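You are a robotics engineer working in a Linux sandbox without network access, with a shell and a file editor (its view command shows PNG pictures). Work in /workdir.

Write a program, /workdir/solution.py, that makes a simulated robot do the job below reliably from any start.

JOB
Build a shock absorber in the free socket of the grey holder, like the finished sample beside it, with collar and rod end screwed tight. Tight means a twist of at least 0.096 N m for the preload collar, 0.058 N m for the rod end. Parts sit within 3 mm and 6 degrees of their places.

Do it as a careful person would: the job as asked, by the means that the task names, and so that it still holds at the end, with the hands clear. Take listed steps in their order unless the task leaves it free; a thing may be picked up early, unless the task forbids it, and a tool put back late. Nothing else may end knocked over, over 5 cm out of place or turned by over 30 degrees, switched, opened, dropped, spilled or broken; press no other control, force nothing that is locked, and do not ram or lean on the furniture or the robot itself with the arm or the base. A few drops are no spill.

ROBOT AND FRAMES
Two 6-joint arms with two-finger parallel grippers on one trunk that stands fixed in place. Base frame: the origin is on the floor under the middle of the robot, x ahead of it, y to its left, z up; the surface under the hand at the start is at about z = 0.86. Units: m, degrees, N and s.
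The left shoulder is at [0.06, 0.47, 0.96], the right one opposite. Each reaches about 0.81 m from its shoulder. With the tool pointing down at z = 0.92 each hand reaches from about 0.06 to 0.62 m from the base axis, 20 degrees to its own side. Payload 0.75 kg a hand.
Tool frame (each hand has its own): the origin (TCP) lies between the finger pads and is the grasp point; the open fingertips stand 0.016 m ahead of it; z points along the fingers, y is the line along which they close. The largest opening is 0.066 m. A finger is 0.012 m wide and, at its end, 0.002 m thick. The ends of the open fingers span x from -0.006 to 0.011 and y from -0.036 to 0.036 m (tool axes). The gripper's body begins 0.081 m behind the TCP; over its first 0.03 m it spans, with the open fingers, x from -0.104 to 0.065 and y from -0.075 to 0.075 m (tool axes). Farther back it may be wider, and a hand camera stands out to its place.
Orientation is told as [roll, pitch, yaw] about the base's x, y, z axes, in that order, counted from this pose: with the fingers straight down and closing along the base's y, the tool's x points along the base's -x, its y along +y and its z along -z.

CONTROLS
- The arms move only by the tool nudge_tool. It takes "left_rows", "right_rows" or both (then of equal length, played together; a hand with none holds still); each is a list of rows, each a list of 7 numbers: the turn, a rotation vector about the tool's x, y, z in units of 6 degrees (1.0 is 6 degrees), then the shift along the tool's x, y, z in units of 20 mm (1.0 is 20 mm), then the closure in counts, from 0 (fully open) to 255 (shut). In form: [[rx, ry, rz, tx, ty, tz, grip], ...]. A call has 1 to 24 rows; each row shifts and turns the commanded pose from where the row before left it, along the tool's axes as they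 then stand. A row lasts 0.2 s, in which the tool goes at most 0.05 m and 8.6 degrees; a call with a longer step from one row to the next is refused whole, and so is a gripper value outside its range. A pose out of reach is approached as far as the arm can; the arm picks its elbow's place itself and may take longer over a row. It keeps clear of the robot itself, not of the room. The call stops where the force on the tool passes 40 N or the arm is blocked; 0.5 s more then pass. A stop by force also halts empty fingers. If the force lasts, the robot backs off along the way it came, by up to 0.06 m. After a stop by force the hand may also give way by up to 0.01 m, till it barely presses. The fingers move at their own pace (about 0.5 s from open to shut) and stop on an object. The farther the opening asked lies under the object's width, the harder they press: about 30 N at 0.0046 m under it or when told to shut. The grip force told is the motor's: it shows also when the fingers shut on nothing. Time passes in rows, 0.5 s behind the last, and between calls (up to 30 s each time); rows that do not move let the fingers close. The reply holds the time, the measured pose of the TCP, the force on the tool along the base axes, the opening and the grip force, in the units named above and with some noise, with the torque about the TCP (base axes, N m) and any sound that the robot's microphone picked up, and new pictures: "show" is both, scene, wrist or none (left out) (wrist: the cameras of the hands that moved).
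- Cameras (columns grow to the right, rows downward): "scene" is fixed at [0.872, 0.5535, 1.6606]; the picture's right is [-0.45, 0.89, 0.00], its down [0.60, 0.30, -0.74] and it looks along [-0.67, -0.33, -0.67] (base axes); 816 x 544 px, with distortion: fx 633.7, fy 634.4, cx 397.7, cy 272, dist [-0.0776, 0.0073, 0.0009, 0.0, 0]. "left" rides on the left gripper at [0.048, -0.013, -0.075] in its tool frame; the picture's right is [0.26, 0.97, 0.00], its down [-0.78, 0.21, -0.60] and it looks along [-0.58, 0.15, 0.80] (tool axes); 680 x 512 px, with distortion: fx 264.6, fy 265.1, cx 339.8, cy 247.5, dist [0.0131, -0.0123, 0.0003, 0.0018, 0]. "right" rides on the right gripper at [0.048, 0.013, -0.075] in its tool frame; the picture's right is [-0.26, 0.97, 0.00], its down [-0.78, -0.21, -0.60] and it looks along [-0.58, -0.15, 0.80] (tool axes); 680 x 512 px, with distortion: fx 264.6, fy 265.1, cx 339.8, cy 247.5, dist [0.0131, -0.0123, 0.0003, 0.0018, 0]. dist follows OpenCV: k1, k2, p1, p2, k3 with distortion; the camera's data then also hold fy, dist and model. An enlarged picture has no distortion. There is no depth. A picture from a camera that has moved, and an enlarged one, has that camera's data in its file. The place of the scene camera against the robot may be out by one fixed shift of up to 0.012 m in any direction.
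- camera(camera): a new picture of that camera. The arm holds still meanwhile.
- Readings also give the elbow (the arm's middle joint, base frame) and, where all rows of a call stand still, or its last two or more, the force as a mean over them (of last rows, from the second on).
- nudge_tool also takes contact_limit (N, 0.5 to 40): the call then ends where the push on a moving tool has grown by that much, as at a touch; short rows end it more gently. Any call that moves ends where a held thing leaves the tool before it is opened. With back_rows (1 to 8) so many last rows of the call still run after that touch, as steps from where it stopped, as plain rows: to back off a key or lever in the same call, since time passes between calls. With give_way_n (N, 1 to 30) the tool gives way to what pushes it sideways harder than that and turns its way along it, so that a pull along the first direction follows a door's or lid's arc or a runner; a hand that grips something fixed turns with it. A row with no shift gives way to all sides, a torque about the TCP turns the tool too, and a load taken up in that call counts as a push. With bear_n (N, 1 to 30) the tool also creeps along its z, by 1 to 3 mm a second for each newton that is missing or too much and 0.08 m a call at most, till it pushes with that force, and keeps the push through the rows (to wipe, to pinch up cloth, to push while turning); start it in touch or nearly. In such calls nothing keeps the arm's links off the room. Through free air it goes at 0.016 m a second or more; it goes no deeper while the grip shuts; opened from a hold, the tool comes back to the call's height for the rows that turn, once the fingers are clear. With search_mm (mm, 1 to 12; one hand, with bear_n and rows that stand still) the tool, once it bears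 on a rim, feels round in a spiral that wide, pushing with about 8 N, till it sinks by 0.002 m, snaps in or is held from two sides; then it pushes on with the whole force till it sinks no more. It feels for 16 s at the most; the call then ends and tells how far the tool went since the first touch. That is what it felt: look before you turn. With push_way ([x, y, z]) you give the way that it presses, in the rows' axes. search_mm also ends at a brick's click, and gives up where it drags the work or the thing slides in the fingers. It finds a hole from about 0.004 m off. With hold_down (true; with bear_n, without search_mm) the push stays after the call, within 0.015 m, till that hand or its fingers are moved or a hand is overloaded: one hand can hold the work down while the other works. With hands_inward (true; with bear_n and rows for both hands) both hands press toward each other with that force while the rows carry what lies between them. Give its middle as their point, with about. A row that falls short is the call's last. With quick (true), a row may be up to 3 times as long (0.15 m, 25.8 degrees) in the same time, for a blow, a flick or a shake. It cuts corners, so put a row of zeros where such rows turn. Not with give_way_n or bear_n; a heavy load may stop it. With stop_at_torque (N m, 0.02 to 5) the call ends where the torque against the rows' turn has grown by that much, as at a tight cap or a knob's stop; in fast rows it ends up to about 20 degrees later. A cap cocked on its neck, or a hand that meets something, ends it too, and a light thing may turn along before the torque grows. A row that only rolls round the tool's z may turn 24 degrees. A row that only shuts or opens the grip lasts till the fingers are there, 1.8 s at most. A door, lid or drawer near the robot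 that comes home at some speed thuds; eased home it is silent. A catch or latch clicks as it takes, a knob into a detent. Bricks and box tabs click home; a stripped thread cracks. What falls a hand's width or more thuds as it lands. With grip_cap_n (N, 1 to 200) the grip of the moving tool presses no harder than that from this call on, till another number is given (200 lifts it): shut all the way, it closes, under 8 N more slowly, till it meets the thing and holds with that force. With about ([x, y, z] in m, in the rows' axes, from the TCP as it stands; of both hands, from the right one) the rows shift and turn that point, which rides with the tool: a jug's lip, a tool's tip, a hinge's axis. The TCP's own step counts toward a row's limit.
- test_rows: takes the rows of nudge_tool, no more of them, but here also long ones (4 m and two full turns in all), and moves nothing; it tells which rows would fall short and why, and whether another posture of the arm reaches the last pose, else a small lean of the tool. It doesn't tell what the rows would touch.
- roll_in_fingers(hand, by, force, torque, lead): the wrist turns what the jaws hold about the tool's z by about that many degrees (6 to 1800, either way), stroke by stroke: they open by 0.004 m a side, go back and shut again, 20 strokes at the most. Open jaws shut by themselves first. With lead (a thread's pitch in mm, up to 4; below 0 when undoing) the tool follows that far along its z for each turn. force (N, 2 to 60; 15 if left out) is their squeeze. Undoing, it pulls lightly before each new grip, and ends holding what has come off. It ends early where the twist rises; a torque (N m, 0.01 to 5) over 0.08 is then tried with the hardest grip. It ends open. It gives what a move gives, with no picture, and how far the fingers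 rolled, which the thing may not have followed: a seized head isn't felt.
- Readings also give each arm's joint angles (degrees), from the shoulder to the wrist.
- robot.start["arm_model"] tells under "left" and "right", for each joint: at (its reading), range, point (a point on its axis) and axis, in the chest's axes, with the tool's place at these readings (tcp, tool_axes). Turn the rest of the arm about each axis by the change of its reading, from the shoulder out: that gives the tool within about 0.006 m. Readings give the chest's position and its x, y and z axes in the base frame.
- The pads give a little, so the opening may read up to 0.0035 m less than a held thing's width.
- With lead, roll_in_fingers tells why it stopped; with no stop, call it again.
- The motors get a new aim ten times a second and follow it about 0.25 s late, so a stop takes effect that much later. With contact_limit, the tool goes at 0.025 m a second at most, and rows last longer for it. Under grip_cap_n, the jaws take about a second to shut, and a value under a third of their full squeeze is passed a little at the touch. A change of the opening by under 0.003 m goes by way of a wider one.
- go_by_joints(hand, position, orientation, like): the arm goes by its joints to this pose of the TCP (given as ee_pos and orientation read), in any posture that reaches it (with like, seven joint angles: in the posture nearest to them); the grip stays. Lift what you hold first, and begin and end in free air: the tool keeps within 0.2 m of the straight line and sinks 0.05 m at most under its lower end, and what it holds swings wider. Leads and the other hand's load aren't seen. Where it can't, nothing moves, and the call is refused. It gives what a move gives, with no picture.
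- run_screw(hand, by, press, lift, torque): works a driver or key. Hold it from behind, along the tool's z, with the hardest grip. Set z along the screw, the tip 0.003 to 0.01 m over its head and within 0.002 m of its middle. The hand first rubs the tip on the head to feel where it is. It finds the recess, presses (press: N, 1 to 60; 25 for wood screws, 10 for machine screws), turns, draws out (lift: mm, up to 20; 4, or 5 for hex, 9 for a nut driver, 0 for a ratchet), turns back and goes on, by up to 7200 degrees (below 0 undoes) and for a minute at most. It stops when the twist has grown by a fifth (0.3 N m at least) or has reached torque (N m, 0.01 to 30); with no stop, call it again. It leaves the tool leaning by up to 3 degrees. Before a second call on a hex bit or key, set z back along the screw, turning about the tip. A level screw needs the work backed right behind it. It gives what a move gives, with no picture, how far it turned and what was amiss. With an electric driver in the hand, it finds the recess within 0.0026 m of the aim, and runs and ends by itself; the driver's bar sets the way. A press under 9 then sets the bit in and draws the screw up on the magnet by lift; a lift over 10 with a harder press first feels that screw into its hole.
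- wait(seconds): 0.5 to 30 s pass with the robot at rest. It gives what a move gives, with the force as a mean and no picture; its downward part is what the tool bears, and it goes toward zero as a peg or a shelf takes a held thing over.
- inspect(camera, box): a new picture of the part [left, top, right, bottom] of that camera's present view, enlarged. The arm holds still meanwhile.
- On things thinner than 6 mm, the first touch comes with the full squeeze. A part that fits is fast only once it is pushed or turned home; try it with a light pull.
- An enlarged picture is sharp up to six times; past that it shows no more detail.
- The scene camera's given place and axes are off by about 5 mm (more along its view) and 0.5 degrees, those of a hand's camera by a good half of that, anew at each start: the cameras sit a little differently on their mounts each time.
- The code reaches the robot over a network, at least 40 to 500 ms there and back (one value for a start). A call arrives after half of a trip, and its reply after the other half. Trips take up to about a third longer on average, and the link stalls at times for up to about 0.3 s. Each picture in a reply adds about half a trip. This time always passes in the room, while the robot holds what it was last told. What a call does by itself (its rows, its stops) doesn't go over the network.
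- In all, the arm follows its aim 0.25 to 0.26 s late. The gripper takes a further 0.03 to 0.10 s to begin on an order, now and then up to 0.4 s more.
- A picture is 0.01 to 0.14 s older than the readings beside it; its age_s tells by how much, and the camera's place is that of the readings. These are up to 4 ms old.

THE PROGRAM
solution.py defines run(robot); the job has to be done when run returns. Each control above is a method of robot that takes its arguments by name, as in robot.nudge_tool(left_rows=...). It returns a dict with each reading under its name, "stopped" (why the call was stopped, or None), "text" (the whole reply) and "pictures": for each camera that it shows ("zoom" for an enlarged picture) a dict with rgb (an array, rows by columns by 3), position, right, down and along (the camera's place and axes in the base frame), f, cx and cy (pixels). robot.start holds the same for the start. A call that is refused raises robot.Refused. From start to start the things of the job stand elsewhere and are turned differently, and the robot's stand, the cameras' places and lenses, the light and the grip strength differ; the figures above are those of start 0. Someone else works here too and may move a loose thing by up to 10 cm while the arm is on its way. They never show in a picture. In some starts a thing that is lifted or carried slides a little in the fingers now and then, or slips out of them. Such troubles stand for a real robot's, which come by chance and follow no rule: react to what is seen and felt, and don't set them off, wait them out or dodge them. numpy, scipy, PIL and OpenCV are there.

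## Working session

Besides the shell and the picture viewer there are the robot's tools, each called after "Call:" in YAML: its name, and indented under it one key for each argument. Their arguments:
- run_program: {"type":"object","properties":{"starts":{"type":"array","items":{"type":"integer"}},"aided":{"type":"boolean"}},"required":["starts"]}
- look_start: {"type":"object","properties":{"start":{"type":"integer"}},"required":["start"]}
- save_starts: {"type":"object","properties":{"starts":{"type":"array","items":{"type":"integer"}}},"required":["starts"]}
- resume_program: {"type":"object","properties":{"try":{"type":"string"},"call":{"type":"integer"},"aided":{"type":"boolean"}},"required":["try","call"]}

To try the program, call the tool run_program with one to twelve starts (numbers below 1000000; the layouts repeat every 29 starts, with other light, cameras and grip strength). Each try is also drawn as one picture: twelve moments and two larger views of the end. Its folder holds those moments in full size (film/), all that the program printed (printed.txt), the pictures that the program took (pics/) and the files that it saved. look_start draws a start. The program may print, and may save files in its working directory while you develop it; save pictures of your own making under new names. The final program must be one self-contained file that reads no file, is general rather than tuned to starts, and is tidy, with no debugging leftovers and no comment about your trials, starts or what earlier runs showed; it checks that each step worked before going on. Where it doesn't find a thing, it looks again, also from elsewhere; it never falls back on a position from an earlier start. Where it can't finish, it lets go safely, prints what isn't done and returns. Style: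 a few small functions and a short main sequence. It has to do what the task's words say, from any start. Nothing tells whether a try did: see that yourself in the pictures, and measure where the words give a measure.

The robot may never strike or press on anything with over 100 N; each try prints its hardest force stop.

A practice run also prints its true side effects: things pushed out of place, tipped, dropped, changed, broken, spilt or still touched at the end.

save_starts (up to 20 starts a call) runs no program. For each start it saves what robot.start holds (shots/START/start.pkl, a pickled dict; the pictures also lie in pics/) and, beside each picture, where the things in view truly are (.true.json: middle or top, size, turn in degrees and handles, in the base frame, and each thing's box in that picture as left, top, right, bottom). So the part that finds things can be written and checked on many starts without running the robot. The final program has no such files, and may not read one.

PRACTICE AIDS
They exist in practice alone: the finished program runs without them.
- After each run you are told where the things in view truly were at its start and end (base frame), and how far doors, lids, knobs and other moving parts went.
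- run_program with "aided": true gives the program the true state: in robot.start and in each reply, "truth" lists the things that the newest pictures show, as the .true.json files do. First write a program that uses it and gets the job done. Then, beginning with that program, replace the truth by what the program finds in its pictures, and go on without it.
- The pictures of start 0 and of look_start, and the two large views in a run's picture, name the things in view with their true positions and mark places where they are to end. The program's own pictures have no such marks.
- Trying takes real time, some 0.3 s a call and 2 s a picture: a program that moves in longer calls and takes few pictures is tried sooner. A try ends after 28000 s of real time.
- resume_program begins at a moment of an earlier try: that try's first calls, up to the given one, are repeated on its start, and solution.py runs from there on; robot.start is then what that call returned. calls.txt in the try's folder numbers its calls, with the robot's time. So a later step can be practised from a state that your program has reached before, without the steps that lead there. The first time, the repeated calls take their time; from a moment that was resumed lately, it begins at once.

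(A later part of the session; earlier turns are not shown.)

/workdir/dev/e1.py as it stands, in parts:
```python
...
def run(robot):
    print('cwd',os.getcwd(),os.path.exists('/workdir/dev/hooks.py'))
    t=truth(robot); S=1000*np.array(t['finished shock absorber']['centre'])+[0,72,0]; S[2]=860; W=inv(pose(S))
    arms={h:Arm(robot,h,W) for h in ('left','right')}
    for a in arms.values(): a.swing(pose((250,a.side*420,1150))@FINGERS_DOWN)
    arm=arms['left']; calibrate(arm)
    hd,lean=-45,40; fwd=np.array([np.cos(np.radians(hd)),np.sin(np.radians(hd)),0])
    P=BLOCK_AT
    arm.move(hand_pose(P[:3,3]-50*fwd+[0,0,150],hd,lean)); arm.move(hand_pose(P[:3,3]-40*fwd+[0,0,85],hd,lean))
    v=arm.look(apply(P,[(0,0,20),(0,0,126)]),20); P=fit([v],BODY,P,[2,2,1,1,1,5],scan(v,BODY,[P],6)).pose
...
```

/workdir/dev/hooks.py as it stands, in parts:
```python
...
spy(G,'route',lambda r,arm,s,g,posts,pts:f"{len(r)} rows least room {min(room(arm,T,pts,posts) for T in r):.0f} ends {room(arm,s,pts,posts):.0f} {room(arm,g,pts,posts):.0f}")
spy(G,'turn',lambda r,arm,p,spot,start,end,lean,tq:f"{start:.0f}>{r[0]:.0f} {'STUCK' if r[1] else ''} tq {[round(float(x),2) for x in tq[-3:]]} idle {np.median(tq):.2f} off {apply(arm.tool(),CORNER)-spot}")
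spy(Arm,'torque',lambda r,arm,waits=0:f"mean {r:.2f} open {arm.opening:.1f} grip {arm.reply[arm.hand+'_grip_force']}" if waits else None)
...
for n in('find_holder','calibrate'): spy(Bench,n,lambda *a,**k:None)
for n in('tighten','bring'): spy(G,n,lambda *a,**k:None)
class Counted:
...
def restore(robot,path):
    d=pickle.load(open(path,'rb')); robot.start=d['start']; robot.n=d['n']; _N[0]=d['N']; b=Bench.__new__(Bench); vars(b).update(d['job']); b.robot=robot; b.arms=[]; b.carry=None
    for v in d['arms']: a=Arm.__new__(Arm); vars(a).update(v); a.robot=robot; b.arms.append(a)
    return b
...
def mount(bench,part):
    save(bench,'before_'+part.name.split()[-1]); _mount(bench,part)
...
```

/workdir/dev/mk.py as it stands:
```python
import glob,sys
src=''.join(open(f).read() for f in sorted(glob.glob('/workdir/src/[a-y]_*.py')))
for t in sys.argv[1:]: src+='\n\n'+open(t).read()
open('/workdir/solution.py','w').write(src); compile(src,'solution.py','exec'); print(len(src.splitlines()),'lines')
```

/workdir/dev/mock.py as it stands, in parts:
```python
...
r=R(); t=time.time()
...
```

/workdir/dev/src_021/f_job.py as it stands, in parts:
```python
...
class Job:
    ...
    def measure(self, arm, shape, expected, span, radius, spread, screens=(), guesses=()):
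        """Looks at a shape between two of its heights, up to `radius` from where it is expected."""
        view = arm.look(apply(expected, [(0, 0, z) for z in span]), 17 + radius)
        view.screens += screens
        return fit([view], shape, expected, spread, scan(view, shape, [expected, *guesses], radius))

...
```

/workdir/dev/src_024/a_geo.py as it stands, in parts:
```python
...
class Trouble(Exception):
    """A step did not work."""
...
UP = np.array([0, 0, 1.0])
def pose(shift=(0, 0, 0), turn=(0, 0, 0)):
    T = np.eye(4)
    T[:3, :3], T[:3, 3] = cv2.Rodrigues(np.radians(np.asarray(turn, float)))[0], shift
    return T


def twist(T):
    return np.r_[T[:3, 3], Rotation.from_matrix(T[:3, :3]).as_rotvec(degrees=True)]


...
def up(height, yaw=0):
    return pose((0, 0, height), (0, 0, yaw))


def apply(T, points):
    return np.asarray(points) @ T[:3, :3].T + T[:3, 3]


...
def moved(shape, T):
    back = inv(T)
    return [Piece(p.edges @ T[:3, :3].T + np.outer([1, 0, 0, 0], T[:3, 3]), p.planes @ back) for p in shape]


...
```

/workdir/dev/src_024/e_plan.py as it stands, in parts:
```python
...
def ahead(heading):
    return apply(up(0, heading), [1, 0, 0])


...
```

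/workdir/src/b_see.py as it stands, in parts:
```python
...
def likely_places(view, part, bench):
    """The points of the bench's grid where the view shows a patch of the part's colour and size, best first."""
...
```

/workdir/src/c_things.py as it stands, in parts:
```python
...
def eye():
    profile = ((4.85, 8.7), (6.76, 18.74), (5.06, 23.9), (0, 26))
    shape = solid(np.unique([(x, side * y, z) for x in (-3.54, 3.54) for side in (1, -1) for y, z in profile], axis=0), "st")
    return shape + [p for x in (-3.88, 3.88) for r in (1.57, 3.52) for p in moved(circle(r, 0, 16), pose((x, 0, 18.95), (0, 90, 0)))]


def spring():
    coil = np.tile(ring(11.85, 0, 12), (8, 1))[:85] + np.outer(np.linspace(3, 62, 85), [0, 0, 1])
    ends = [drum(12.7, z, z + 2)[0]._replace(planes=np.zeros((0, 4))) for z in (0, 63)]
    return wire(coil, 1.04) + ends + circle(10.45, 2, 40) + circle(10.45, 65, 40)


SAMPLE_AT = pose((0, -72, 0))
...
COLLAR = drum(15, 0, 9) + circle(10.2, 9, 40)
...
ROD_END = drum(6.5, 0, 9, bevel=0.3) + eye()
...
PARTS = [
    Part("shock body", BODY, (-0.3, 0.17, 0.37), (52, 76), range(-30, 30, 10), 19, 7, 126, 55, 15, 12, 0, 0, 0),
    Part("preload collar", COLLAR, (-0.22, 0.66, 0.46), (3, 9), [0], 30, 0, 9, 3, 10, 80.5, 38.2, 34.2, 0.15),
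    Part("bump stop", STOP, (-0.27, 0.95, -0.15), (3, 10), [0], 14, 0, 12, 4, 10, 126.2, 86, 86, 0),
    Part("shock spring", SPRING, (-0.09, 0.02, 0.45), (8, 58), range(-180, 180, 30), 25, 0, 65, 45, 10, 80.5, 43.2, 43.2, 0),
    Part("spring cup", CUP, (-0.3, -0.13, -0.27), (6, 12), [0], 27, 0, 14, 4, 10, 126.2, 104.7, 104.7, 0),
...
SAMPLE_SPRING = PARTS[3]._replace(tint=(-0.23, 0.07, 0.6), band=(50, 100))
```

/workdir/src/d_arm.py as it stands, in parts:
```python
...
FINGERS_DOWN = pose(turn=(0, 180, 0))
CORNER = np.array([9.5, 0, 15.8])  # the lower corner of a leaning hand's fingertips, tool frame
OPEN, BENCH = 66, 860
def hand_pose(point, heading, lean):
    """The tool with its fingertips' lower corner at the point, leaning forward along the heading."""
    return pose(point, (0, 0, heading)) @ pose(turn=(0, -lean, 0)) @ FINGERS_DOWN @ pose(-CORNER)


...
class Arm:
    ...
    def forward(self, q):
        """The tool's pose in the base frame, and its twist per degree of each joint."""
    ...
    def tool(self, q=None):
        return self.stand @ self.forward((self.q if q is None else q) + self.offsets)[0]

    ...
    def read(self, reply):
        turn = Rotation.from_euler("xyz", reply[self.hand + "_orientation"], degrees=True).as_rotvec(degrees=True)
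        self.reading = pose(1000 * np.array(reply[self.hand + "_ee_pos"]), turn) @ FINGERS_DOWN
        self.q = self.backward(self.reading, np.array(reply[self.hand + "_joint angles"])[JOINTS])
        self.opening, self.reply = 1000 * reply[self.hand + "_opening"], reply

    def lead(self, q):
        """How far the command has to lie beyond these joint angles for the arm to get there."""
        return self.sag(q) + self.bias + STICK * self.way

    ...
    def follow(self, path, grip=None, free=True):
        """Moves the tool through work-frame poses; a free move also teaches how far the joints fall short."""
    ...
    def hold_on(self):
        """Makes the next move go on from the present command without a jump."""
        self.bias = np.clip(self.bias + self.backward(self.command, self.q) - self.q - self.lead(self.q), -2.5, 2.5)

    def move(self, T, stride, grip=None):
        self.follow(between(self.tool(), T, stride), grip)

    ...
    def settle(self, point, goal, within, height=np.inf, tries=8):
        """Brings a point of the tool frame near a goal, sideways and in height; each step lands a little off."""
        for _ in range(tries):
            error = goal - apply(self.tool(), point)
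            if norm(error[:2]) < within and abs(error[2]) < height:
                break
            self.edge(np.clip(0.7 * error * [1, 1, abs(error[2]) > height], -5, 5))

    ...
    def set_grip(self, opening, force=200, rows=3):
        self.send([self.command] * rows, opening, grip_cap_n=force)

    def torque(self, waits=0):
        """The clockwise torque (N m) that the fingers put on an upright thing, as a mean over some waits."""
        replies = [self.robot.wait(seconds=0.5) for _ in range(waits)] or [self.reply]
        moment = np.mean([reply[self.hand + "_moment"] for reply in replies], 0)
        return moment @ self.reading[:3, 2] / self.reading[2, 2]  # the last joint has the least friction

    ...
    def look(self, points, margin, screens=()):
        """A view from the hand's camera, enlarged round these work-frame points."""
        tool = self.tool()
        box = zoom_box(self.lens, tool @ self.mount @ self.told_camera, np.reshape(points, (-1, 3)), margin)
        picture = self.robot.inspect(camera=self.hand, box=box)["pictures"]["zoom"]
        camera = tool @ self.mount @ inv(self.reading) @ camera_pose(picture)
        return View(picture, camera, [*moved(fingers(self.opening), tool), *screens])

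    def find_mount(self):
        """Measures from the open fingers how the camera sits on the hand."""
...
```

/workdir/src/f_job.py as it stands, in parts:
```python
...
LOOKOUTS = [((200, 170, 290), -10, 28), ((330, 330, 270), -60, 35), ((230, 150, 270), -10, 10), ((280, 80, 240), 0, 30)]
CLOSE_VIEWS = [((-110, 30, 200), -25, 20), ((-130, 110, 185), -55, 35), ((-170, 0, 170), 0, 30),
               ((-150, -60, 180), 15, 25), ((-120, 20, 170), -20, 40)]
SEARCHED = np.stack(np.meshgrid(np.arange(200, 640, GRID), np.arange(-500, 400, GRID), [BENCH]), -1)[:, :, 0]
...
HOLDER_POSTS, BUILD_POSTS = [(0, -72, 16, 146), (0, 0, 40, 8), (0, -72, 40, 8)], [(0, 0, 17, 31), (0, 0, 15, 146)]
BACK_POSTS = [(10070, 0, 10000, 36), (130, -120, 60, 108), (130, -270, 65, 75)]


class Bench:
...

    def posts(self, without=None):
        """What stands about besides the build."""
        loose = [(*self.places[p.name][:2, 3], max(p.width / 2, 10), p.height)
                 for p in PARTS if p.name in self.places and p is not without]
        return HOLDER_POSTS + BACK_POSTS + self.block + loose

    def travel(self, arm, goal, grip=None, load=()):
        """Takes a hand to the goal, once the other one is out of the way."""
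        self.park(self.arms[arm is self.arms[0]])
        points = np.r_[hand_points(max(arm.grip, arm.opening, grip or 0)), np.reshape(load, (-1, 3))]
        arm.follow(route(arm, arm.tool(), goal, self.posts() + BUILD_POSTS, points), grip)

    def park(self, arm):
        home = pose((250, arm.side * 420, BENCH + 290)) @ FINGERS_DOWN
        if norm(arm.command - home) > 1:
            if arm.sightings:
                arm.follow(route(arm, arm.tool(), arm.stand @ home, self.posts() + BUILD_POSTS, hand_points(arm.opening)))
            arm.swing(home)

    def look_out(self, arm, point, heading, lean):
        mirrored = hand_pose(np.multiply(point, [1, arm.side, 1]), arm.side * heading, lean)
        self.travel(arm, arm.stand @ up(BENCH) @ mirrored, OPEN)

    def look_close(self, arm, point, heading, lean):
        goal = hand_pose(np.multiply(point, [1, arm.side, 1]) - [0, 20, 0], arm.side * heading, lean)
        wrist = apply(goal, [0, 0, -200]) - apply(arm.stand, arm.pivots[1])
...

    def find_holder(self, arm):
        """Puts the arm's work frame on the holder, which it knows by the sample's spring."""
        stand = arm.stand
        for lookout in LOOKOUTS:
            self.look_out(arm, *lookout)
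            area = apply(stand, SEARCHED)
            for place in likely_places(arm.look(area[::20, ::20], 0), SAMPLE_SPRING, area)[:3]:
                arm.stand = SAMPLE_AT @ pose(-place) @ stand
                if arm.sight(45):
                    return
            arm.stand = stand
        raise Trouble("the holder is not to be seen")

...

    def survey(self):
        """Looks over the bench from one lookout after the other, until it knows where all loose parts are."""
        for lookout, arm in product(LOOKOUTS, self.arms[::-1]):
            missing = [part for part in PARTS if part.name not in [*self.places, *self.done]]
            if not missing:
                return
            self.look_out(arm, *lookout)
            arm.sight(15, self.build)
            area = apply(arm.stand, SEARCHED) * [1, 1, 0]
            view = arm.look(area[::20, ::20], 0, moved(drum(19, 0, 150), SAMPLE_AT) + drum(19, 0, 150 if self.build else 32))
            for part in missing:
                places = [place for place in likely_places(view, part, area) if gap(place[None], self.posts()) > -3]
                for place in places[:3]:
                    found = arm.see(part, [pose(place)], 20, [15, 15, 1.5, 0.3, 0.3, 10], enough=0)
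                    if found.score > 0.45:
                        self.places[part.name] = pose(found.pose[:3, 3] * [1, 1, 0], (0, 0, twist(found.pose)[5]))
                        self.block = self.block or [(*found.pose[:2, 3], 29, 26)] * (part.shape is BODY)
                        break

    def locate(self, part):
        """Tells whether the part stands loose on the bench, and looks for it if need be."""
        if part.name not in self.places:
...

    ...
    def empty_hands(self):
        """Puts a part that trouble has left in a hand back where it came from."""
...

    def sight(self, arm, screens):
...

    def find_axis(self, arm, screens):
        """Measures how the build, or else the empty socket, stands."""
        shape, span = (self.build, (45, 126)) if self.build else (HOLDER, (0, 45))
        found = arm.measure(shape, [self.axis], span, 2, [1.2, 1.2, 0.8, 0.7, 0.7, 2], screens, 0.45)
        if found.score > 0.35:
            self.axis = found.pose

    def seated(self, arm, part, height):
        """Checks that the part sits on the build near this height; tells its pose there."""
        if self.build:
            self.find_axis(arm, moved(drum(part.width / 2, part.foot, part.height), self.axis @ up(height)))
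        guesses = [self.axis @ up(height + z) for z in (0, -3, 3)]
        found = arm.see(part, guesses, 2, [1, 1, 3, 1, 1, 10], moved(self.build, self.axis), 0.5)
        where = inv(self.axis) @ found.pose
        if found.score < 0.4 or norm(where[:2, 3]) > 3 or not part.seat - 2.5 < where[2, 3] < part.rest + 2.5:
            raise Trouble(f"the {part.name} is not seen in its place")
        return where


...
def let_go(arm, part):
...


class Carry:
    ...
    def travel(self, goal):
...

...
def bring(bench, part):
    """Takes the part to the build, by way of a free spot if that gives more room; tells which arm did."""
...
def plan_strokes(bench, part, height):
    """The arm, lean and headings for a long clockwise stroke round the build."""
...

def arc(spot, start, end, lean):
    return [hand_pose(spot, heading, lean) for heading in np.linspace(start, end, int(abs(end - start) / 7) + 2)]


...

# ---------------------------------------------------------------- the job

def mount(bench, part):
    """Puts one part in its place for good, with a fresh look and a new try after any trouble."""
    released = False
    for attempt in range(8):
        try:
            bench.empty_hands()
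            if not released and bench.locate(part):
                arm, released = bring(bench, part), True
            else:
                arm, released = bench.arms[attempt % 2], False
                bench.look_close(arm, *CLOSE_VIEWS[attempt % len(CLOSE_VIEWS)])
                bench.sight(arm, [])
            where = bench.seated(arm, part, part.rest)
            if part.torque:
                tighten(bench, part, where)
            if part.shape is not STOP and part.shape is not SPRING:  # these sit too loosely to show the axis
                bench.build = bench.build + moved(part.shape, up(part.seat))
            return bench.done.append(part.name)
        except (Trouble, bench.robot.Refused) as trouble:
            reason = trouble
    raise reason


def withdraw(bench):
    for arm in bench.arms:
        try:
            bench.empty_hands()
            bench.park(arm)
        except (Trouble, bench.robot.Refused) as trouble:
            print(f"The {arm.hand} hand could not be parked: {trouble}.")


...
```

```bash
cd /workdir; cp -r src dev/src_025; cat > /tmp/ed.py <<'EOF'
p='/workdir/src/f_job.py'; s=open(p).read()
def rep(a,b):
    global s
    assert s.count(a)==1,a
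    s=s.replace(a,b)
def between(a,b,new):
    global s
    i=s.index(a); j=s.index(b,i); s=s[:i]+new+s[j:]
rep('''BACK_POSTS = [(10070, 0, 10000, 36), (130, -120, 60, 108), (130, -270, 65, 75)]
''','''BACK_POSTS = [(10070, 0, 10000, 36), (130, -120, 60, 108), (130, -270, 65, 75), (52, 416, 85, 85), (0, 620, 170, 110)]
LEANING = [up(17) @ pose(turn=(a, b, 0)) @ up(-16) for a, b in product((0, -2, 2, -4, 4, -6, 6), repeat=2)]
''')
between('    def find_holder(self, arm):','    def survey(self):','''    def find_mount(self, arm):
        """Learns how the camera sits on the hand."""
        mounts = []
        for point, heading, _ in LOOKOUTS:
            self.look_out(arm, point, heading, 0)
            mounts.append(arm.find_mount())
            if mounts[-1].score > 0.6:
                break
        arm.mount = max(mounts, key=lambda found: found.score).pose

    def find_holder(self):
        """Puts the work frame on the holder, which it knows by the sample's spring."""
        for lookout, arm in product(LOOKOUTS, self.arms[::-1]):
            self.look_out(arm, *lookout)
            stand, area = arm.stand, apply(arm.stand, SEARCHED)
            for place in likely_places(arm.look(area[::20, ::20], 0), SAMPLE_SPRING, area)[:3]:
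                arm.stand = SAMPLE_AT @ pose(-place) @ stand
                if arm.sight(45):
                    self.other(arm).stand = arm.stand
                    return
            arm.stand = stand
        raise Trouble("the holder is not to be seen")

    def calibrate(self, arm):
        """Learns from close views of the holder how far the arm's readings err."""
        for view in 2 * CLOSE_VIEWS:
            if len(arm.sightings) < 5:
                self.look_close(arm, *view)
                arm.sight(25 if arm.sightings else 45)
        if len(arm.sightings) < 3:
            raise Trouble("the holder is not seen well enough")

''')
rep('''    def posts(self, without=None):''','''    def other(self, arm):
        return self.arms[arm is self.arms[0]]

    def posts(self, without=None):''')
rep("self.park(self.arms[arm is self.arms[0]])","self.park(self.other(arm))")
rep('''        found = arm.measure(shape, [self.axis], span, 2, [1.2, 1.2, 0.8, 0.7, 0.7, 2], screens, 0.45)
        if found.score > 0.35:
            self.axis = found.pose
''','''        found = arm.measure(shape, [self.axis], span, 2, [1.2, 1.2, 0.8, 0.7, 0.7, 2], screens, 0.45)
        if self.build and found.score < 0.47:
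            other = arm.measure(shape, LEANING, span, 3, [1.5, 1.5, 1.5, 1, 1, 2], screens, 0)
            found = other if other.score > found.score + 0.04 else found
        if found.score > 0.35:
            self.axis = found.pose

    def leans(self):
        return bool(self.build) and norm(apply(self.axis, 126 * UP)[:2]) > 4
''')
rep('''self.axis @ up(height)))
        guesses''','''self.axis @ up(height)))
        if self.leans():
            raise Trouble("the build leans in its socket")
        guesses''')
between('def arc(spot','# ---------------------------------------------------------------- the job','''def arc(at, start, end, above=0):
    return [up(above) @ at(heading) for heading in np.linspace(start, end, int(abs(end - start) / 7) + 2)]


def turn(arm, part, at, start, end, torques):
    """Grips the part and turns it; tells the heading reached, and whether the part withstood its torque."""
    arm.settle(CORNER, apply(at(start), CORNER), 2, 1.8, 3)
    arm.hold_on()
    arm.set_grip(0)
    stages, stuck = np.linspace(start, end, int((start - end) / 36) + 2), False
    for a, b in zip(stages, stages[1:]):  # in stages, because a stuck part would roll the fingers off
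        arm.follow(arc(at, a, b, -1), free=False)
        idle = np.median(torques)
        torques.append(arm.torque())
        stuck = torques[-1] - idle > 0.6 * part.torque and arm.torque(4) - idle > part.torque
        if stuck:
            break
    arm.follow(arc(at, b, b), part.width + 14, free=False)
    return b, stuck


def tighten(bench, part, where):
    """Screws the part down stroke by stroke, until it keeps withstanding its torque on its seat."""
    hold, beyond = (0.5, 0) if part.shape is COLLAR else (10, 1.5)
    arm, lean, first, last = plan_strokes(bench, part, part.seat + hold)
    heading, torques, tight = (first + last) / 2, [0.02] * 3, [False]

    def at(heading):
        return hand_pose(apply(bench.axis, (where[2, 3] + hold) * UP) + beyond * ahead(heading), heading, lean)

    bench.travel(arm, pose(20 * UP - 40 * ahead(heading)) @ at(heading), part.width + 14)
    bench.sight(arm, moved(part.shape, where))
    where = bench.seated(arm, part, where[2, 3])
    try:
        arm.move(at(heading), 6)
        for count in range(1, 121):
            square = first - (first - twist(bench.axis @ where)[5]) % 90  # where the pads meet the eye's flats
            start = square if part.shape is ROD_END and square > last + 30 else first
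            arm.follow(arc(at, heading, start))
            heading, stuck = turn(arm, part, at, start, last, torques)
            where = where @ up(0, heading - start)
            if stuck or count % 3 == 0:
                where = bench.seated(arm, part, where[2, 3])
            tight.append(stuck and where[2, 3] < part.seat + 1)
            if all(tight[-2:]) or sum(tight) == 3:
                return
        raise Trouble(f"the {part.name} does not get tight")
    finally:
        let_go(arm, part)


def straighten(bench, part):
    """Takes a build that leans in its socket by its top, and stands it up."""
    arm, lean, first, last = plan_strokes(bench, part, 122)
    heading = (first + last) / 2

    def top():
        return hand_pose(apply(bench.axis, 122 * UP) + 3 * ahead(heading), heading, lean)

    bench.travel(arm, pose(20 * UP - 45 * ahead(heading)) @ top(), part.width + 14)
    bench.sight(arm, [])
    bench.find_axis(arm, [])
    if bench.leans():
        try:
            arm.move(top(), 6)
            arm.set_grip(0, 10, 7)
            bench.axis = np.eye(4)
            arm.move(top(), 2)
        finally:
            let_go(arm, part)


''')
between('    released = False','            if part.torque:','''    looks = 0  # how often the part is yet to be sought on the build rather than on the bench
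    for attempt in range(10):
        try:
            bench.empty_hands()
            if bench.leans():
                straighten(bench, part)
                looks += 1
            if looks < 1 and bench.locate(part):
                arm, looks = bring(bench, part), 2
            else:
                arm, looks = bench.arms[attempt % 2], looks - 1
                bench.look_close(arm, *CLOSE_VIEWS[attempt % len(CLOSE_VIEWS)])
                bench.sight(arm, [])
            where, looks = bench.seated(arm, part, part.rest), 2
''')
rep('''        for arm in bench.arms:
            bench.calibrate(arm)
''','''        for arm in bench.arms:
            bench.find_mount(arm)
        bench.find_holder()
        for arm in bench.arms[::-1]:
            bench.calibrate(arm)
''')
open(p,'w').write(s)
p='/workdir/dev/hooks.py'; s=open(p).read()
rep('''lambda r,arm,p,spot,start,end,lean,tq:''','''lambda r,arm,p,at,start,end,tq:''')
rep('''apply(arm.tool(),CORNER)-spot}''','''apply(arm.tool(),CORNER)-apply(at(r[0]),CORNER)}''')
rep("for n in('tighten','bring')","for n in('tighten','bring','straighten')")
open(p,'w').write(s)
EOF
python3 /tmp/ed.py; python3 dev/mk.py dev/hooks.py; python3 dev/mock.py 3 | tail -3; grep -n "saved\|TROUBLE" runs/025_start128/log.txt | head -20; sed -n '598,612p' runs/025_start128/calls.txt | cut -c1-200
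```

```text
1198 lines
The shock absorber is built, with collar and rod end tight.
calls 326 robot time 375 cpu 17
59:== saved before_body at call 35 real 93 cpu 8
103:== saved before_collar at call 77 real 171 cpu 12
181:== saved before_stop at call 248 real 602 cpu 19
209:== saved before_spring at call 287 real 687 cpu 23
237:== saved before_cup at call 327 real 767 cpu 26
265:== saved before_end at call 358 real 833 cpu 29
365:!! TROUBLE in send : stopped in row 4 (left hand): the held thing left the tool; the commanded pose is now the measured one
375:!! TROUBLE in seated : the rod end is not seen in its place
451:!! TROUBLE in find : the rod end is not where it was seen
466:!! TROUBLE in find : the rod end is not where it was seen
553:!! TROUBLE in seated : the rod end is not seen in its place
578:!! TROUBLE in find : the rod end is not where it was seen
600:!! TROUBLE in bring : there is no room to take the rod end
686:!! TROUBLE in seated : the rod end is not seen in its place
598 844.8 s nudge_tool
599 844.8 s inspect
600 845.1 s inspect
601 849.1 s nudge_tool
602 850.5 s nudge_tool
603 852.3 s nudge_tool
604 853.7 s nudge_tool
605 855.1 s nudge_tool
606 856.5 s nudge_tool
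607 860.3 s nudge_tool
608 861.1 s go_by_joints
609 864.7 s nudge_tool
610 864.8 s inspect
611 865.5 s inspect
612 865.8 s inspect
```

```bash
cd /workdir; cat > dev/r1.py <<'EOF'
def run(robot):
    now=robot.start; robot=Counted(robot); bench=restore(robot,'/workdir/runs/025_start128/before_end.pkl')
    for a in bench.arms:
        a.read(now)
        if a.hand=='left': a.command=a.forward(a.q+a.lead(a.q))[0]; a.grip=27
        else: a.command=pose((250, a.side * 420, BENCH + 290)) @ FINGERS_DOWN
    bench.places.pop('rod end',None); bench.locate=lambda part: False
    mount(bench,PARTS[-1]); withdraw(bench)
EOF
sed -n 266,275p runs/025_start128/log.txt | cut -c1-200; sed -n 355,368p runs/025_start128/log.txt | cut -c1-200; python3 dev/mk.py dev/hooks.py dev/r1.py
```

```text
plan_way --- rod end left lean 30 take -65 put -50 margin 26 ()
route 9 rows least room 25 ends 19 29
travel err [-1.4  0.6 -0.7] l n=359 t=482 corner [-122.1  -76.    37.8] F [-2.0, 5.6, 0.7] open 65.9 q [64 21 94  1 33 -3]
  fit089 find ROD_END 0.76 off [ 0.5  0.   1.7  0.2 -0.1  1.2] at [-113.   -92.     1.7]
  fit090 find ROD_END 0.81 off [ 0.   0.1 -0.   0.1 -0.   0.9] at [-113.   -91.9    1.7]
sink True err [0.6 1.2 0.6] l n=365 t=486 corner [-112.1  -91.1    5.8] F [0.6, 0.0, 1.9] open 31.1 q [64 27 93  1 27 -3]
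settle err [-0.7  0.4 -1.1]
  fit091 check ROD_END 0.90 off [-0.5 -0.3  0.4  0.2 -0.4  0.2] at [-112.8  -92.2   37.3]
check held [   8.6   -0.5   16.6 -101.5 -116.2   28.1] open 12.2
route 9 rows least room 30 ends 32 38
  fit118 find_axis BUILD 0.56 off [0.6 1.3 0.1 0.4 0.  0.3] at [-0.1  0.3  0.1]
  fit119 seated ROD_END 0.91 off [-0.   0.3 -0.  -0.3 -0.4 -4.9] at [  0.2   0.2 118.5]
seated rod end [  0.1   0.3 118.5  -0.4  -0.3 -34.9]
torque mean 0.04 open 12.2 grip 32.7
torque mean 0.08 open 12.2 grip 32.9
turn -36>-100 STUCK tq [0.09, 0.08, 0.21] idle -0.04 off [-0.8 -0.1 -0.8]
  fit120 find_axis BUILD 0.55 off [-0.7 -1.2 -0.4 -0.3 -0.  -0.2] at [-0.8 -0.9 -0.3]
  fit121 seated ROD_END 0.92 off [-0.2 -0.1 -0.   0.1  0.2 -6.4] at [ -0.7  -0.5 118.1]
seated rod end [ -0.1   0.2 118.4   0.2   0.1 -96.4]
   >> 604 nudge_tool stopped in row 4 (left hand): the held thing left the tool; the commanded pose is now the measured one []
!! TROUBLE in send : stopped in row 4 (left hand): the held thing left the tool; the commanded pose is now the measured one
route 16 rows least room 5 ends 5 63
route 15 rows least room 49 ends 63 49
travel err [ 0.5 -0.8 -2.6] r n=609 t=865 corner [-129.6 -131.   182.4] F [-2.6, -4.6, -2.1] open 65.9 q [62  0 97 -6 48 10]
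1208 lines
```

Call:
resume_program:
  try: "025_start128"
  call: 606

```text
start 128: the program crashed; ended at 856 s after 0 calls; force stops 0; side effects: none; picture: runs/026_start128/film.png
truly, at the start (base frame, m): shock body middle [0.375, 0.158, 0.925], turned -90.0 degrees; bump stop middle [0.331, -0.129, 0.866], turned 18.0 degrees; shock spring middle [0.291, 0.166, 0.892], turned 146.0 degrees; spring cup middle [0.342, 0.277, 0.867], turned -74.0 degrees; preload collar middle [0.447, -0.088, 0.865], turned -52.0 degrees; rod end middle [0.312, -0.022, 0.873], turned 105.0 degrees; finished shock absorber middle [0.425, -0.002, 0.936], turned -90.0 degrees; shock absorber middle [0.518, 0.313, 0.867], turned 0.0 degrees; oil bottle cap middle [0.518, -0.018, 0.954], turned -65.0 degrees; shock stand middle [0.53, 0.21, 0.877], turned -90.0 degrees; oil bottle cap middle [0.535, -0.082, 0.954], turned -112.0 degrees; shock absorber middle [0.557, 0.313, 0.867], turned 12.0 degrees; shock oil bottle middle [0.518, -0.018, 0.909], turned -65.0 degrees; shock oil bottle middle [0.535, -0.082, 0.909], turned -112.0 degrees; pinion gear middle [0.513, 0.078, 0.865], turned -90.0 degrees; body clip middle [0.362, 0.557, 0.958], turned -43.0 degrees
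truly, at the end (base frame, m): shock body middle [0.43, 0.07, 0.928], turned -90.0 degrees; shock spring middle [0.431, 0.07, 0.937], turned 150.0 degrees; spring cup middle [0.435, 0.07, 0.973], turned -93.0 degrees; preload collar middle [0.427, 0.07, 0.901], turned -55.0 degrees; rod end middle [0.438, 0.071, 0.992], turned -5.0 degrees; finished shock absorber middle [0.425, -0.002, 0.936], turned -90.0 degrees; oil bottle cap middle [0.518, -0.018, 0.954], turned -65.0 degrees; pinion gear middle [0.497, 0.039, 0.865], turned -40.0 degrees; pinion gear middle [0.513, 0.078, 0.865], turned -90.0 degrees; shock oil bottle middle [0.518, -0.018, 0.909], turned -65.0 degrees; pinion gear middle [0.536, 0.028, 0.865], turned 10.0 degrees; oil bottle cap middle [0.535, -0.082, 0.954], turned -112.0 degrees; shock stand middle [0.53, 0.21, 0.877], turned -90.0 degrees; shock oil bottle middle [0.535, -0.082, 0.909], turned -112.0 degrees; spare battery middle [0.595, 0.15, 0.872], turned -97.0 degrees; measuring cup middle [0.608, -0.048, 0.885], turned -90.0 degrees
truly, parts that move: right rear wheel turns from 0 (shut) to 360 (open) degrees: -0 at the start, -0 to -0 on the way, -0 at the end; motor spindle turns from 0 (shut) to 360 (open) degrees: 0.1 at the start, 0.1 to 0.1 on the way, 0.1 at the end; spur gear turns from 0 (shut) to 360 (open) degrees: -0 at the start, -0 to -0 on the way, -0 at the end; left rear wheel turns from 0 (shut) to 360 (open) degrees: -0 at the start, -0 to -0 on the way, -0 at the end
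Traceback (most recent call last):
  File "solution.py", line 1208, in run
    mount(bench,PARTS[-1]); withdraw(bench)
    ~~~~~^^^^^^^^^^^^^^^^^
  File "solution.py", line 1196, in mount
    save(bench,'before_'+part.name.split()[-1]); _mount(bench,part)
    ~~~~^^^^^^^^^^^^^^^^^^^^^^^^^^^^^^^^^^^^^^^
  File "solution.py", line 1189, in save
    pickle.dump(d,open(f'{name}.pkl','wb')); log('== saved',name,'at call',r.n,'real %.0f'%(time.time()-_T0),'cpu %.0f'%time.process_time())
    ~~~~~~~~~~~^^^^^^^^^^^^^^^^^^^^^^^^^^^^
AttributeError: Can't get local object 'run.<locals>.<lambda>'
```

```bash
cd /workdir; sed -i 's/    mount(bench,PARTS\[-1\])/    _mount(bench,PARTS[-1])/' dev/r1.py; cat dev/r1.py; python3 dev/mk.py dev/hooks.py dev/r1.py; grep -n "def straighten" -A3 src/f_job.py
```

```text
def run(robot):
    now=robot.start; robot=Counted(robot); bench=restore(robot,'/workdir/runs/025_start128/before_end.pkl')
    for a in bench.arms:
        a.read(now)
        if a.hand=='left': a.command=a.forward(a.q+a.lead(a.q))[0]; a.grip=27
        else: a.command=pose((250, a.side * 420, BENCH + 290)) @ FINGERS_DOWN
    bench.places.pop('rod end',None); bench.locate=lambda part: False
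    _mount(bench,PARTS[-1]); withdraw(bench)
1208 lines
399:def straighten(bench, part):
400-    """Takes a build that leans in its socket by its top, and stands it up."""
401-    arm, lean, first, last = plan_strokes(bench, part, 122)
402-    heading = (first + last) / 2
```

Call:
resume_program:
  try: "025_start128"
  call: 606

```text
start 128: the program ran to its end; ended at 928 s after 53 calls; force stops 0; side effects: none; picture: runs/027_start128/film.png
truly, at the start (base frame, m): shock body middle [0.375, 0.158, 0.925], turned -90.0 degrees; bump stop middle [0.331, -0.129, 0.866], turned 18.0 degrees; shock spring middle [0.291, 0.166, 0.892], turned 146.0 degrees; spring cup middle [0.342, 0.277, 0.867], turned -74.0 degrees; preload collar middle [0.447, -0.088, 0.865], turned -52.0 degrees; rod end middle [0.312, -0.022, 0.873], turned 105.0 degrees; finished shock absorber middle [0.425, -0.002, 0.936], turned -90.0 degrees; shock absorber middle [0.518, 0.313, 0.867], turned 0.0 degrees; oil bottle cap middle [0.518, -0.018, 0.954], turned -65.0 degrees; shock stand middle [0.53, 0.21, 0.877], turned -90.0 degrees; oil bottle cap middle [0.535, -0.082, 0.954], turned -112.0 degrees; shock absorber middle [0.557, 0.313, 0.867], turned 12.0 degrees; shock oil bottle middle [0.518, -0.018, 0.909], turned -65.0 degrees; shock oil bottle middle [0.535, -0.082, 0.909], turned -112.0 degrees; pinion gear middle [0.513, 0.078, 0.865], turned -90.0 degrees; body clip middle [0.362, 0.557, 0.958], turned -43.0 degrees
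truly, at the end (base frame, m): shock body middle [0.425, 0.07, 0.927], turned -92.0 degrees; bump stop middle [0.425, 0.07, 0.952], turned 13.0 degrees; shock spring middle [0.425, 0.069, 0.935], turned 147.0 degrees; spring cup middle [0.425, 0.07, 0.971], turned -97.0 degrees; preload collar middle [0.425, 0.07, 0.898], turned -57.0 degrees; rod end middle [0.425, 0.07, 0.991], turned -60.0 degrees; right rear wheel middle [0.405, 0.55, 0.91], turned to -0.0 degrees (shut 0.0, open 360.0); run-in motor middle [0.477, 0.486, 0.897], turned -43.0 degrees; spare wheel middle [0.545, -0.315, 0.873], turned -90.0 degrees; felt dauber middle [0.502, -0.203, 0.895], turned -90.0 degrees; tin of tyre dressing middle [0.52, -0.25, 0.864], turned -90.0 degrees; spare wheel middle [0.576, -0.403, 0.873], turned -50.0 degrees; shock stand middle [0.53, 0.21, 0.877], turned -90.0 degrees
truly, parts that move: right rear wheel turns from 0 (shut) to 360 (open) degrees: -0 at the start, -0 to -0 on the way, -0 at the end
trouble: the build leans in its socket
```

```bash
cd /workdir; cut -c1-170 runs/027_start128/log.txt | grep -v "^route\|^learn"
```

```text
travel err [-1.3  1.3 -4.3] l n=359 t=859 corner [-111.4   11.6  195.7] F [-2.8, 6.5, -4.0] open 65.9 q [ 63  10  77 -13  76  38]
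  fit089 sight HOLDER 0.68 off [-0.1  0.1  0.2 -0.1  0.   0. ] at [-0.1  0.1  0.2]
  fit090 find_axis BUILD 0.30 off [ 0.2  0.1  0.2 -0.5  0.1  0.4] at [0.2 0.1 0.2]
  fit091 find_axis BUILD 0.33 off [ 4.8  1.   1.2  0.1 -0.2 -0.3] at [4.8 1.  1.2]
  fit092 find_axis BUILD 0.55 off [ 0.1 -0.   0.8 -0.2 -0.5 -0.8] at [-1.5 -0.   1.9]
!! TROUBLE in seated : the build leans in its socket
plan_strokes left (35, np.int64(5), np.int64(-100))
travel err [2.9 0.3 1.2] l n=364 t=864 corner [-15.3  31.7 144.5] F [0.5, -0.7, 2.3] open 27.0 q [47  7 95  0 40  0]
  fit093 sight HOLDER 0.75 off [-0.3  0.6  0.7  0.1 -0.1  0.2] at [-0.3  0.6  0.7]
  fit094 find_axis BUILD 0.27 off [ 0.5  1.  -0.6  0.1 -0.3 -0.1] at [ 0.5  1.  -0.6]
  fit095 find_axis BUILD 0.25 off [-0.4  2.4  0.6  0.2 -0.7 -0.2] at [-0.4  2.4  0.6]
  fit096 find_axis BUILD 0.51 off [-0.1 -0.6  0.7 -0.3 -0.4 -0.7] at [-1.7 -0.6  1.8]
travel err [ 1.5 -2.6 -3.5] r n=376 t=884 corner [-128.6 -132.6  181.5] F [-2.8, -5.1, -1.8] open 65.9 q [62  0 98 -6 47 10]
  fit097 sight HOLDER 0.65 off [-0.4  0.1 -0.6 -0.4 -0.1  0.5] at [-0.4  0.1 -0.6]
  fit098 find_axis BUILD 0.51 off [ 0.9  1.   0.3  0.5 -0.6 -0.6] at [0.9 1.  0.3]
  fit099 seated ROD_END 0.77 off [ 0.2 -0.  -0.9 -0.7  0.3 -3.2] at [ -0.4  -0.3 119.2]
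seated rod end [ -0.   -0.2 118.9  -0.3   0.8 -93.2]
plan_strokes left (35, np.int64(5), np.int64(-100))
travel err [-0.2  2.1 -0.2] l n=382 t=894 corner [-26.7  30.4 149. ] F [-4.9, 4.0, -0.3] open 27.4 q [49  6 96 -2 42  2]
  fit100 sight HOLDER 0.68 off [ 0.5 -0.4 -0.3  0.2  0.2 -0.1] at [ 0.5 -0.4 -0.3]
  fit101 find_axis BUILD 0.54 off [ 0.1  0.3  0.1 -0.1 -0.6 -0. ] at [0.1 0.3 0.1]
  fit102 seated ROD_END 0.84 off [ 0.5 -0.1  0.1  0.8  0.6  5.5] at [ -0.9   1.1 119.1]
seated rod end [  0.2   0.4 119.    0.3   1.   80.5]
torque mean 0.15 open 6.3 grip 33.2
turn -10>-40 STUCK tq [0.02, 0.02, 0.21] idle 0.02 off [1.8 0.4 0.9]
  fit103 find_axis BUILD 0.57 off [-0.4  0.7  0.2  0.1  0.2  0.5] at [-0.3  1.   0.2]
  fit104 seated ROD_END 0.82 off [ 0.4  0.2  0.   0.4  1.3 -3.2] at [ -1.    1.4 119.3]
seated rod end [  0.    0.4 119.   -0.3   1.4  56.8]
torque mean 0.13 open 6.7 grip 32.8
turn -33>-66 STUCK tq [0.02, 0.21, 0.25] idle 0.02 off [ 1.8  1.4 -0.9]
  fit105 find_axis BUILD 0.55 off [-0.6 -0.1 -0.   0.1 -0.  -0.3] at [-0.8  0.9  0.2]
  fit106 seated ROD_END 0.84 off [ 0.6  0.4 -0.2  0.2 -0.6 -1.8] at [ -1.3   1.3 119.1]
seated rod end [  0.3   0.6 118.9   0.4  -0.6  28.2]
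```

```bash
cd /workdir; python3 dev/mk.py dev/hooks.py
```

```text
1198 lines
```

Call:
run_program:
  starts: [149,162,169,157,141,142,143,144,145,150,151,152]

```text
start 149: the program ran to its end; ended at 1310 s after 885 calls; force stops 0; side effects: none; picture: runs/028_start149/film.png
truly, at the start (base frame, m): shock body middle [0.425, 0.108, 0.925], turned -90.0 degrees; bump stop middle [0.362, 0.131, 0.866], turned 22.0 degrees; shock spring middle [0.391, -0.009, 0.892], turned -102.0 degrees; spring cup middle [0.424, -0.233, 0.867], turned -93.0 degrees; preload collar middle [0.433, -0.126, 0.865], turned 115.0 degrees; rod end middle [0.466, -0.248, 0.873], turned -176.0 degrees; finished shock absorber middle [0.475, -0.052, 0.936], turned -90.0 degrees; oil bottle cap middle [0.585, -0.132, 0.954], turned -112.0 degrees; oil bottle cap middle [0.568, -0.068, 0.954], turned -65.0 degrees; shock stand middle [0.58, 0.16, 0.877], turned -90.0 degrees; felt dauber middle [0.552, -0.253, 0.895], turned -90.0 degrees; shock oil bottle middle [0.585, -0.132, 0.909], turned -112.0 degrees; shock oil bottle middle [0.568, -0.068, 0.909], turned -65.0 degrees; shock absorber middle [0.568, 0.263, 0.867], turned 0.0 degrees; pinion gear middle [0.563, 0.028, 0.865], turned -90.0 degrees; pinion gear middle [0.547, -0.011, 0.865], turned -40.0 degrees
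truly, at the end (base frame, m): shock body middle [0.475, 0.02, 0.927], turned -93.0 degrees; bump stop middle [0.475, 0.02, 0.952], turned 34.0 degrees; shock spring middle [0.475, 0.02, 0.935], turned -103.0 degrees; spring cup middle [0.475, 0.02, 0.971], turned -79.0 degrees; preload collar middle [0.475, 0.02, 0.898], turned 108.0 degrees; rod end middle [0.475, 0.02, 0.991], turned -45.0 degrees; body clip middle [0.358, 0.554, 0.964], turned -43.0 degrees; body clip middle [0.355, 0.55, 0.947], turned -43.0 degrees; body clip middle [0.413, 0.507, 0.958], turned -43.0 degrees; body clip middle [0.408, 0.505, 0.946], turned -43.0 degrees; left rear wheel middle [0.345, 0.601, 0.91], turned to -0.0 degrees (shut 0.0, open 360.0); right rear wheel middle [0.455, 0.499, 0.91], turned to -0.0 degrees (shut 0.0, open 360.0); spur gear middle [0.461, 0.562, 0.925], turned to -0.0 degrees (shut 0.0, open 360.0); run-in motor middle [0.527, 0.436, 0.897], turned -43.0 degrees; car battery middle [0.483, 0.622, 0.902], turned -43.0 degrees; battery connector middle [0.596, 0.553, 0.924], turned -74.0 degrees
truly, parts that move: left rear wheel turns from 0 (shut) to 360 (open) degrees: -0 at the start, -0 to -0 on the way, -0 at the end; right rear wheel turns from 0 (shut) to 360 (open) degrees: -0 at the start, -0 to -0 on the way, -0 at the end; spur gear turns from 0 (shut) to 360 (open) degrees: -0 at the start, -0 to -0 on the way, -0 at the end; run-in motor switch slides from 0 (shut) to 8 (open) mm: 0 at the start, 0 to 0 on the way, 0 at the end; speed dial turns from 0 (shut) to 180 (open) degrees: 0 at the start, 0 to 0 on the way, 0 at the end
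trouble: the preload collar is not in the hand
trouble: the preload collar is not where it was seen
trouble: the build leans in its socket
trouble: the build leans in its socket
trouble: the build leans in its socket
trouble: the build leans in its socket
trouble: the build leans in its socket
trouble: the build leans in its socket
trouble: the build leans in its socket
trouble: the build leans in its socket
trouble: the build leans in its socket
trouble: the build leans in its socket
trouble: the build leans in its socket
trouble: the build leans in its socket
trouble: the build leans in its socket
The shock absorber is built, with collar and rod end tight.

start 162: the program ran to its end; ended at 1098 s after 601 calls; force stops 0; side effects: none; picture: runs/028_start162/film.png
truly, at the start (base frame, m): shock body middle [0.475, 0.008, 0.925], turned -90.0 degrees; bump stop middle [0.526, -0.225, 0.866], turned 16.0 degrees; shock spring middle [0.405, -0.058, 0.892], turned 107.0 degrees; spring cup middle [0.416, -0.309, 0.867], turned -143.0 degrees; preload collar middle [0.376, -0.174, 0.865], turned 20.0 degrees; rod end middle [0.478, -0.231, 0.873], turned 7.0 degrees; finished shock absorber middle [0.525, -0.152, 0.936], turned -90.0 degrees; oil bottle cap middle [0.618, -0.168, 0.954], turned -65.0 degrees; oil bottle cap middle [0.635, -0.232, 0.954], turned -112.0 degrees; shock oil bottle middle [0.618, -0.168, 0.909], turned -65.0 degrees; felt dauber middle [0.602, -0.353, 0.895], turned -90.0 degrees; shock oil bottle middle [0.635, -0.232, 0.909], turned -112.0 degrees; pinion gear middle [0.597, -0.111, 0.865], turned -40.0 degrees; tin of tyre dressing middle [0.62, -0.4, 0.864], turned -90.0 degrees; pinion gear middle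 [0.613, -0.072, 0.865], turned -90.0 degrees; block of solder cups middle [0.668, -0.292, 0.872], turned -76.0 degrees
truly, at the end (base frame, m): shock body middle [0.376, -0.181, 0.871], turned -12.0 degrees; bump stop middle [0.526, -0.225, 0.866], turned 16.0 degrees; shock spring middle [0.405, -0.058, 0.892], turned 107.0 degrees; spring cup middle [0.416, -0.309, 0.867], turned -143.0 degrees; preload collar middle [0.372, -0.204, 0.875], turned -18.0 degrees; rod end middle [0.478, -0.231, 0.873], turned 7.0 degrees; body clip middle [0.462, 0.407, 0.958], turned -43.0 degrees; left rear wheel middle [0.395, 0.501, 0.91], turned to -0.0 degrees (shut 0.0, open 360.0); body clip middle [0.458, 0.405, 0.946], turned -43.0 degrees; spur gear middle [0.511, 0.462, 0.925], turned to -0.0 degrees (shut 0.0, open 360.0); right rear wheel middle [0.505, 0.4, 0.91], turned to -0.0 degrees (shut 0.0, open 360.0); car battery middle [0.533, 0.522, 0.902], turned -43.0 degrees; car lead middle [0.55, 0.602, 0.937]; run-in motor switch middle [0.59, 0.318, 0.935], slid to 0.0 (shut 0.0, open 0.008); battery lead middle [0.594, 0.454, 0.918]; car lead middle [0.56, 0.603, 0.936]
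truly, parts that move: left rear wheel turns from 0 (shut) to 360 (open) degrees: -0 at the start, -0 to -0 on the way, -0 at the end; spur gear turns from 0 (shut) to 360 (open) degrees: -0 at the start, -0 to -0 on the way, -0 at the end; right rear wheel turns from 0 (shut) to 360 (open) degrees: -0 at the start, -0 to -0 on the way, -0 at the end; run-in motor switch slides from 0 (shut) to 8 (open) mm: 0 at the start, 0 to 0 on the way, 0 at the end; motor spindle turns from 0 (shut) to 360 (open) degrees: 0.1 at the start, 0.1 to 0.1 on the way, 0.1 at the end; speed dial turns from 0 (shut) to 180 (open) degrees: 0 at the start, 0 to 0 on the way, 0 at the end
trouble: stopped in row 2 (right hand): the held thing left the tool; the commanded pose is now the
trouble: the preload collar is not where it was seen
trouble: the preload collar is not seen in its place
trouble: the preload collar is not where it was seen
trouble: the preload collar is not seen in its place
trouble: the preload collar is not seen in its place
trouble: the preload collar is not seen in its place
trouble: the preload collar is not where it was seen
trouble: the preload collar is not seen in its place
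trouble: the preload collar is not seen in its place
Not done: preload collar, bump stop, shock spring, spring cup, rod end; the preload collar is not seen in its place.

start 169: the program ran to its end; ended at 1957 s after 1127 calls; force stops 1, the hardest at 43 N; side effects: none; picture: runs/028_start169/film.png
truly, at the start (base frame, m): shock body middle [0.475, 0.108, 0.925], turned -90.0 degrees; bump stop middle [0.437, 0.251, 0.866], turned -149.0 degrees; shock spring middle [0.365, -0.077, 0.892], turned 27.0 degrees; spring cup middle [0.468, -0.101, 0.867], turned -67.0 degrees; preload collar middle [0.372, -0.178, 0.865], turned -142.0 degrees; rod end middle [0.442, -0.188, 0.873], turned 7.0 degrees; finished shock absorber middle [0.525, -0.052, 0.936], turned -90.0 degrees; oil bottle cap middle [0.618, -0.068, 0.954], turned -65.0 degrees; oil bottle cap middle [0.635, -0.132, 0.954], turned -112.0 degrees; felt dauber middle [0.602, -0.253, 0.895], turned -90.0 degrees; shock oil bottle middle [0.618, -0.068, 0.909], turned -65.0 degrees; shock oil bottle middle [0.635, -0.132, 0.909], turned -112.0 degrees; pinion gear middle [0.597, -0.011, 0.865], turned -40.0 degrees; pinion gear middle [0.613, 0.028, 0.865], turned -90.0 degrees; shock stand middle [0.63, 0.16, 0.877], turned -90.0 degrees; tin of tyre dressing middle [0.62, -0.3, 0.864], turned -90.0 degrees
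truly, at the end (base frame, m): shock body middle [0.525, 0.02, 0.927], turned -90.0 degrees; bump stop middle [0.525, 0.02, 0.952], turned -140.0 degrees; shock spring middle [0.525, 0.02, 0.935], turned 38.0 degrees; spring cup middle [0.524, 0.02, 0.971], turned -87.0 degrees; preload collar middle [0.525, 0.02, 0.898], turned 139.0 degrees; rod end middle [0.525, 0.02, 0.991], turned 92.0 degrees; left rear wheel middle [0.395, 0.601, 0.91], turned to -0.0 degrees (shut 0.0, open 360.0); right rear wheel middle [0.505, 0.5, 0.91], turned to -0.0 degrees (shut 0.0, open 360.0); motor spindle middle [0.52, 0.486, 0.91], turned to 0.1 degrees (shut 0.0, open 360.0); run-in motor switch middle [0.59, 0.418, 0.935], slid to 0.0 (shut 0.0, open 0.008); run-in motor middle [0.577, 0.436, 0.897], turned -43.0 degrees; speed dial middle [0.61, 0.399, 0.938], turned to 0.0 degrees (shut 0.0, open 180.0); car battery middle [0.533, 0.622, 0.902], turned -43.0 degrees; battery lead middle [0.594, 0.554, 0.918]; battery lead middle [0.603, 0.566, 0.916]
truly, parts that move: left rear wheel turns from 0 (shut) to 360 (open) degrees: -0 at the start, -0 to -0 on the way, -0 at the end; right rear wheel turns from 0 (shut) to 360 (open) degrees: -0 at the start, -0 to -0 on the way, -0 at the end; motor spindle turns from 0 (shut) to 360 (open) degrees: 0.1 at the start, 0.1 to 0.1 on the way, 0.1 at the end; run-in motor switch slides from 0 (shut) to 8 (open) mm: 0 at the start, 0 to 0 on the way, 0 at the end; speed dial turns from 0 (shut) to 180 (open) degrees: 0 at the start, 0 to 0 on the way, 0 at the end
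trouble: stopped in row 6 (left hand): the held thing left the tool; the commanded pose is now the 
trouble: the build leans in its socket
trouble: stopped in row 5 (left hand): the force on the tool passed its limit at 43 N (the readings
trouble: the build leans in its socket
trouble: the build leans in its socket
trouble: the build leans in its socket
trouble: the build leans in its socket
trouble: the build leans in its socket
trouble: the build leans in its socket
trouble: the build leans in its socket
trouble: the build leans in its socket
trouble: stopped in row 6 (left hand): the held thing left the tool; the commanded pose is now the 
trouble: stopped in row 6 (left hand): the held thing left the tool; the commanded pose is now the 
Not done: rod end; stopped in row 6 (left hand): the held thing left the tool; the commanded pose is now the measured one.

start 157: the program ran to its end; ended at 922 s after 602 calls; force stops 0; side effects: none; picture: runs/028_start157/film.png
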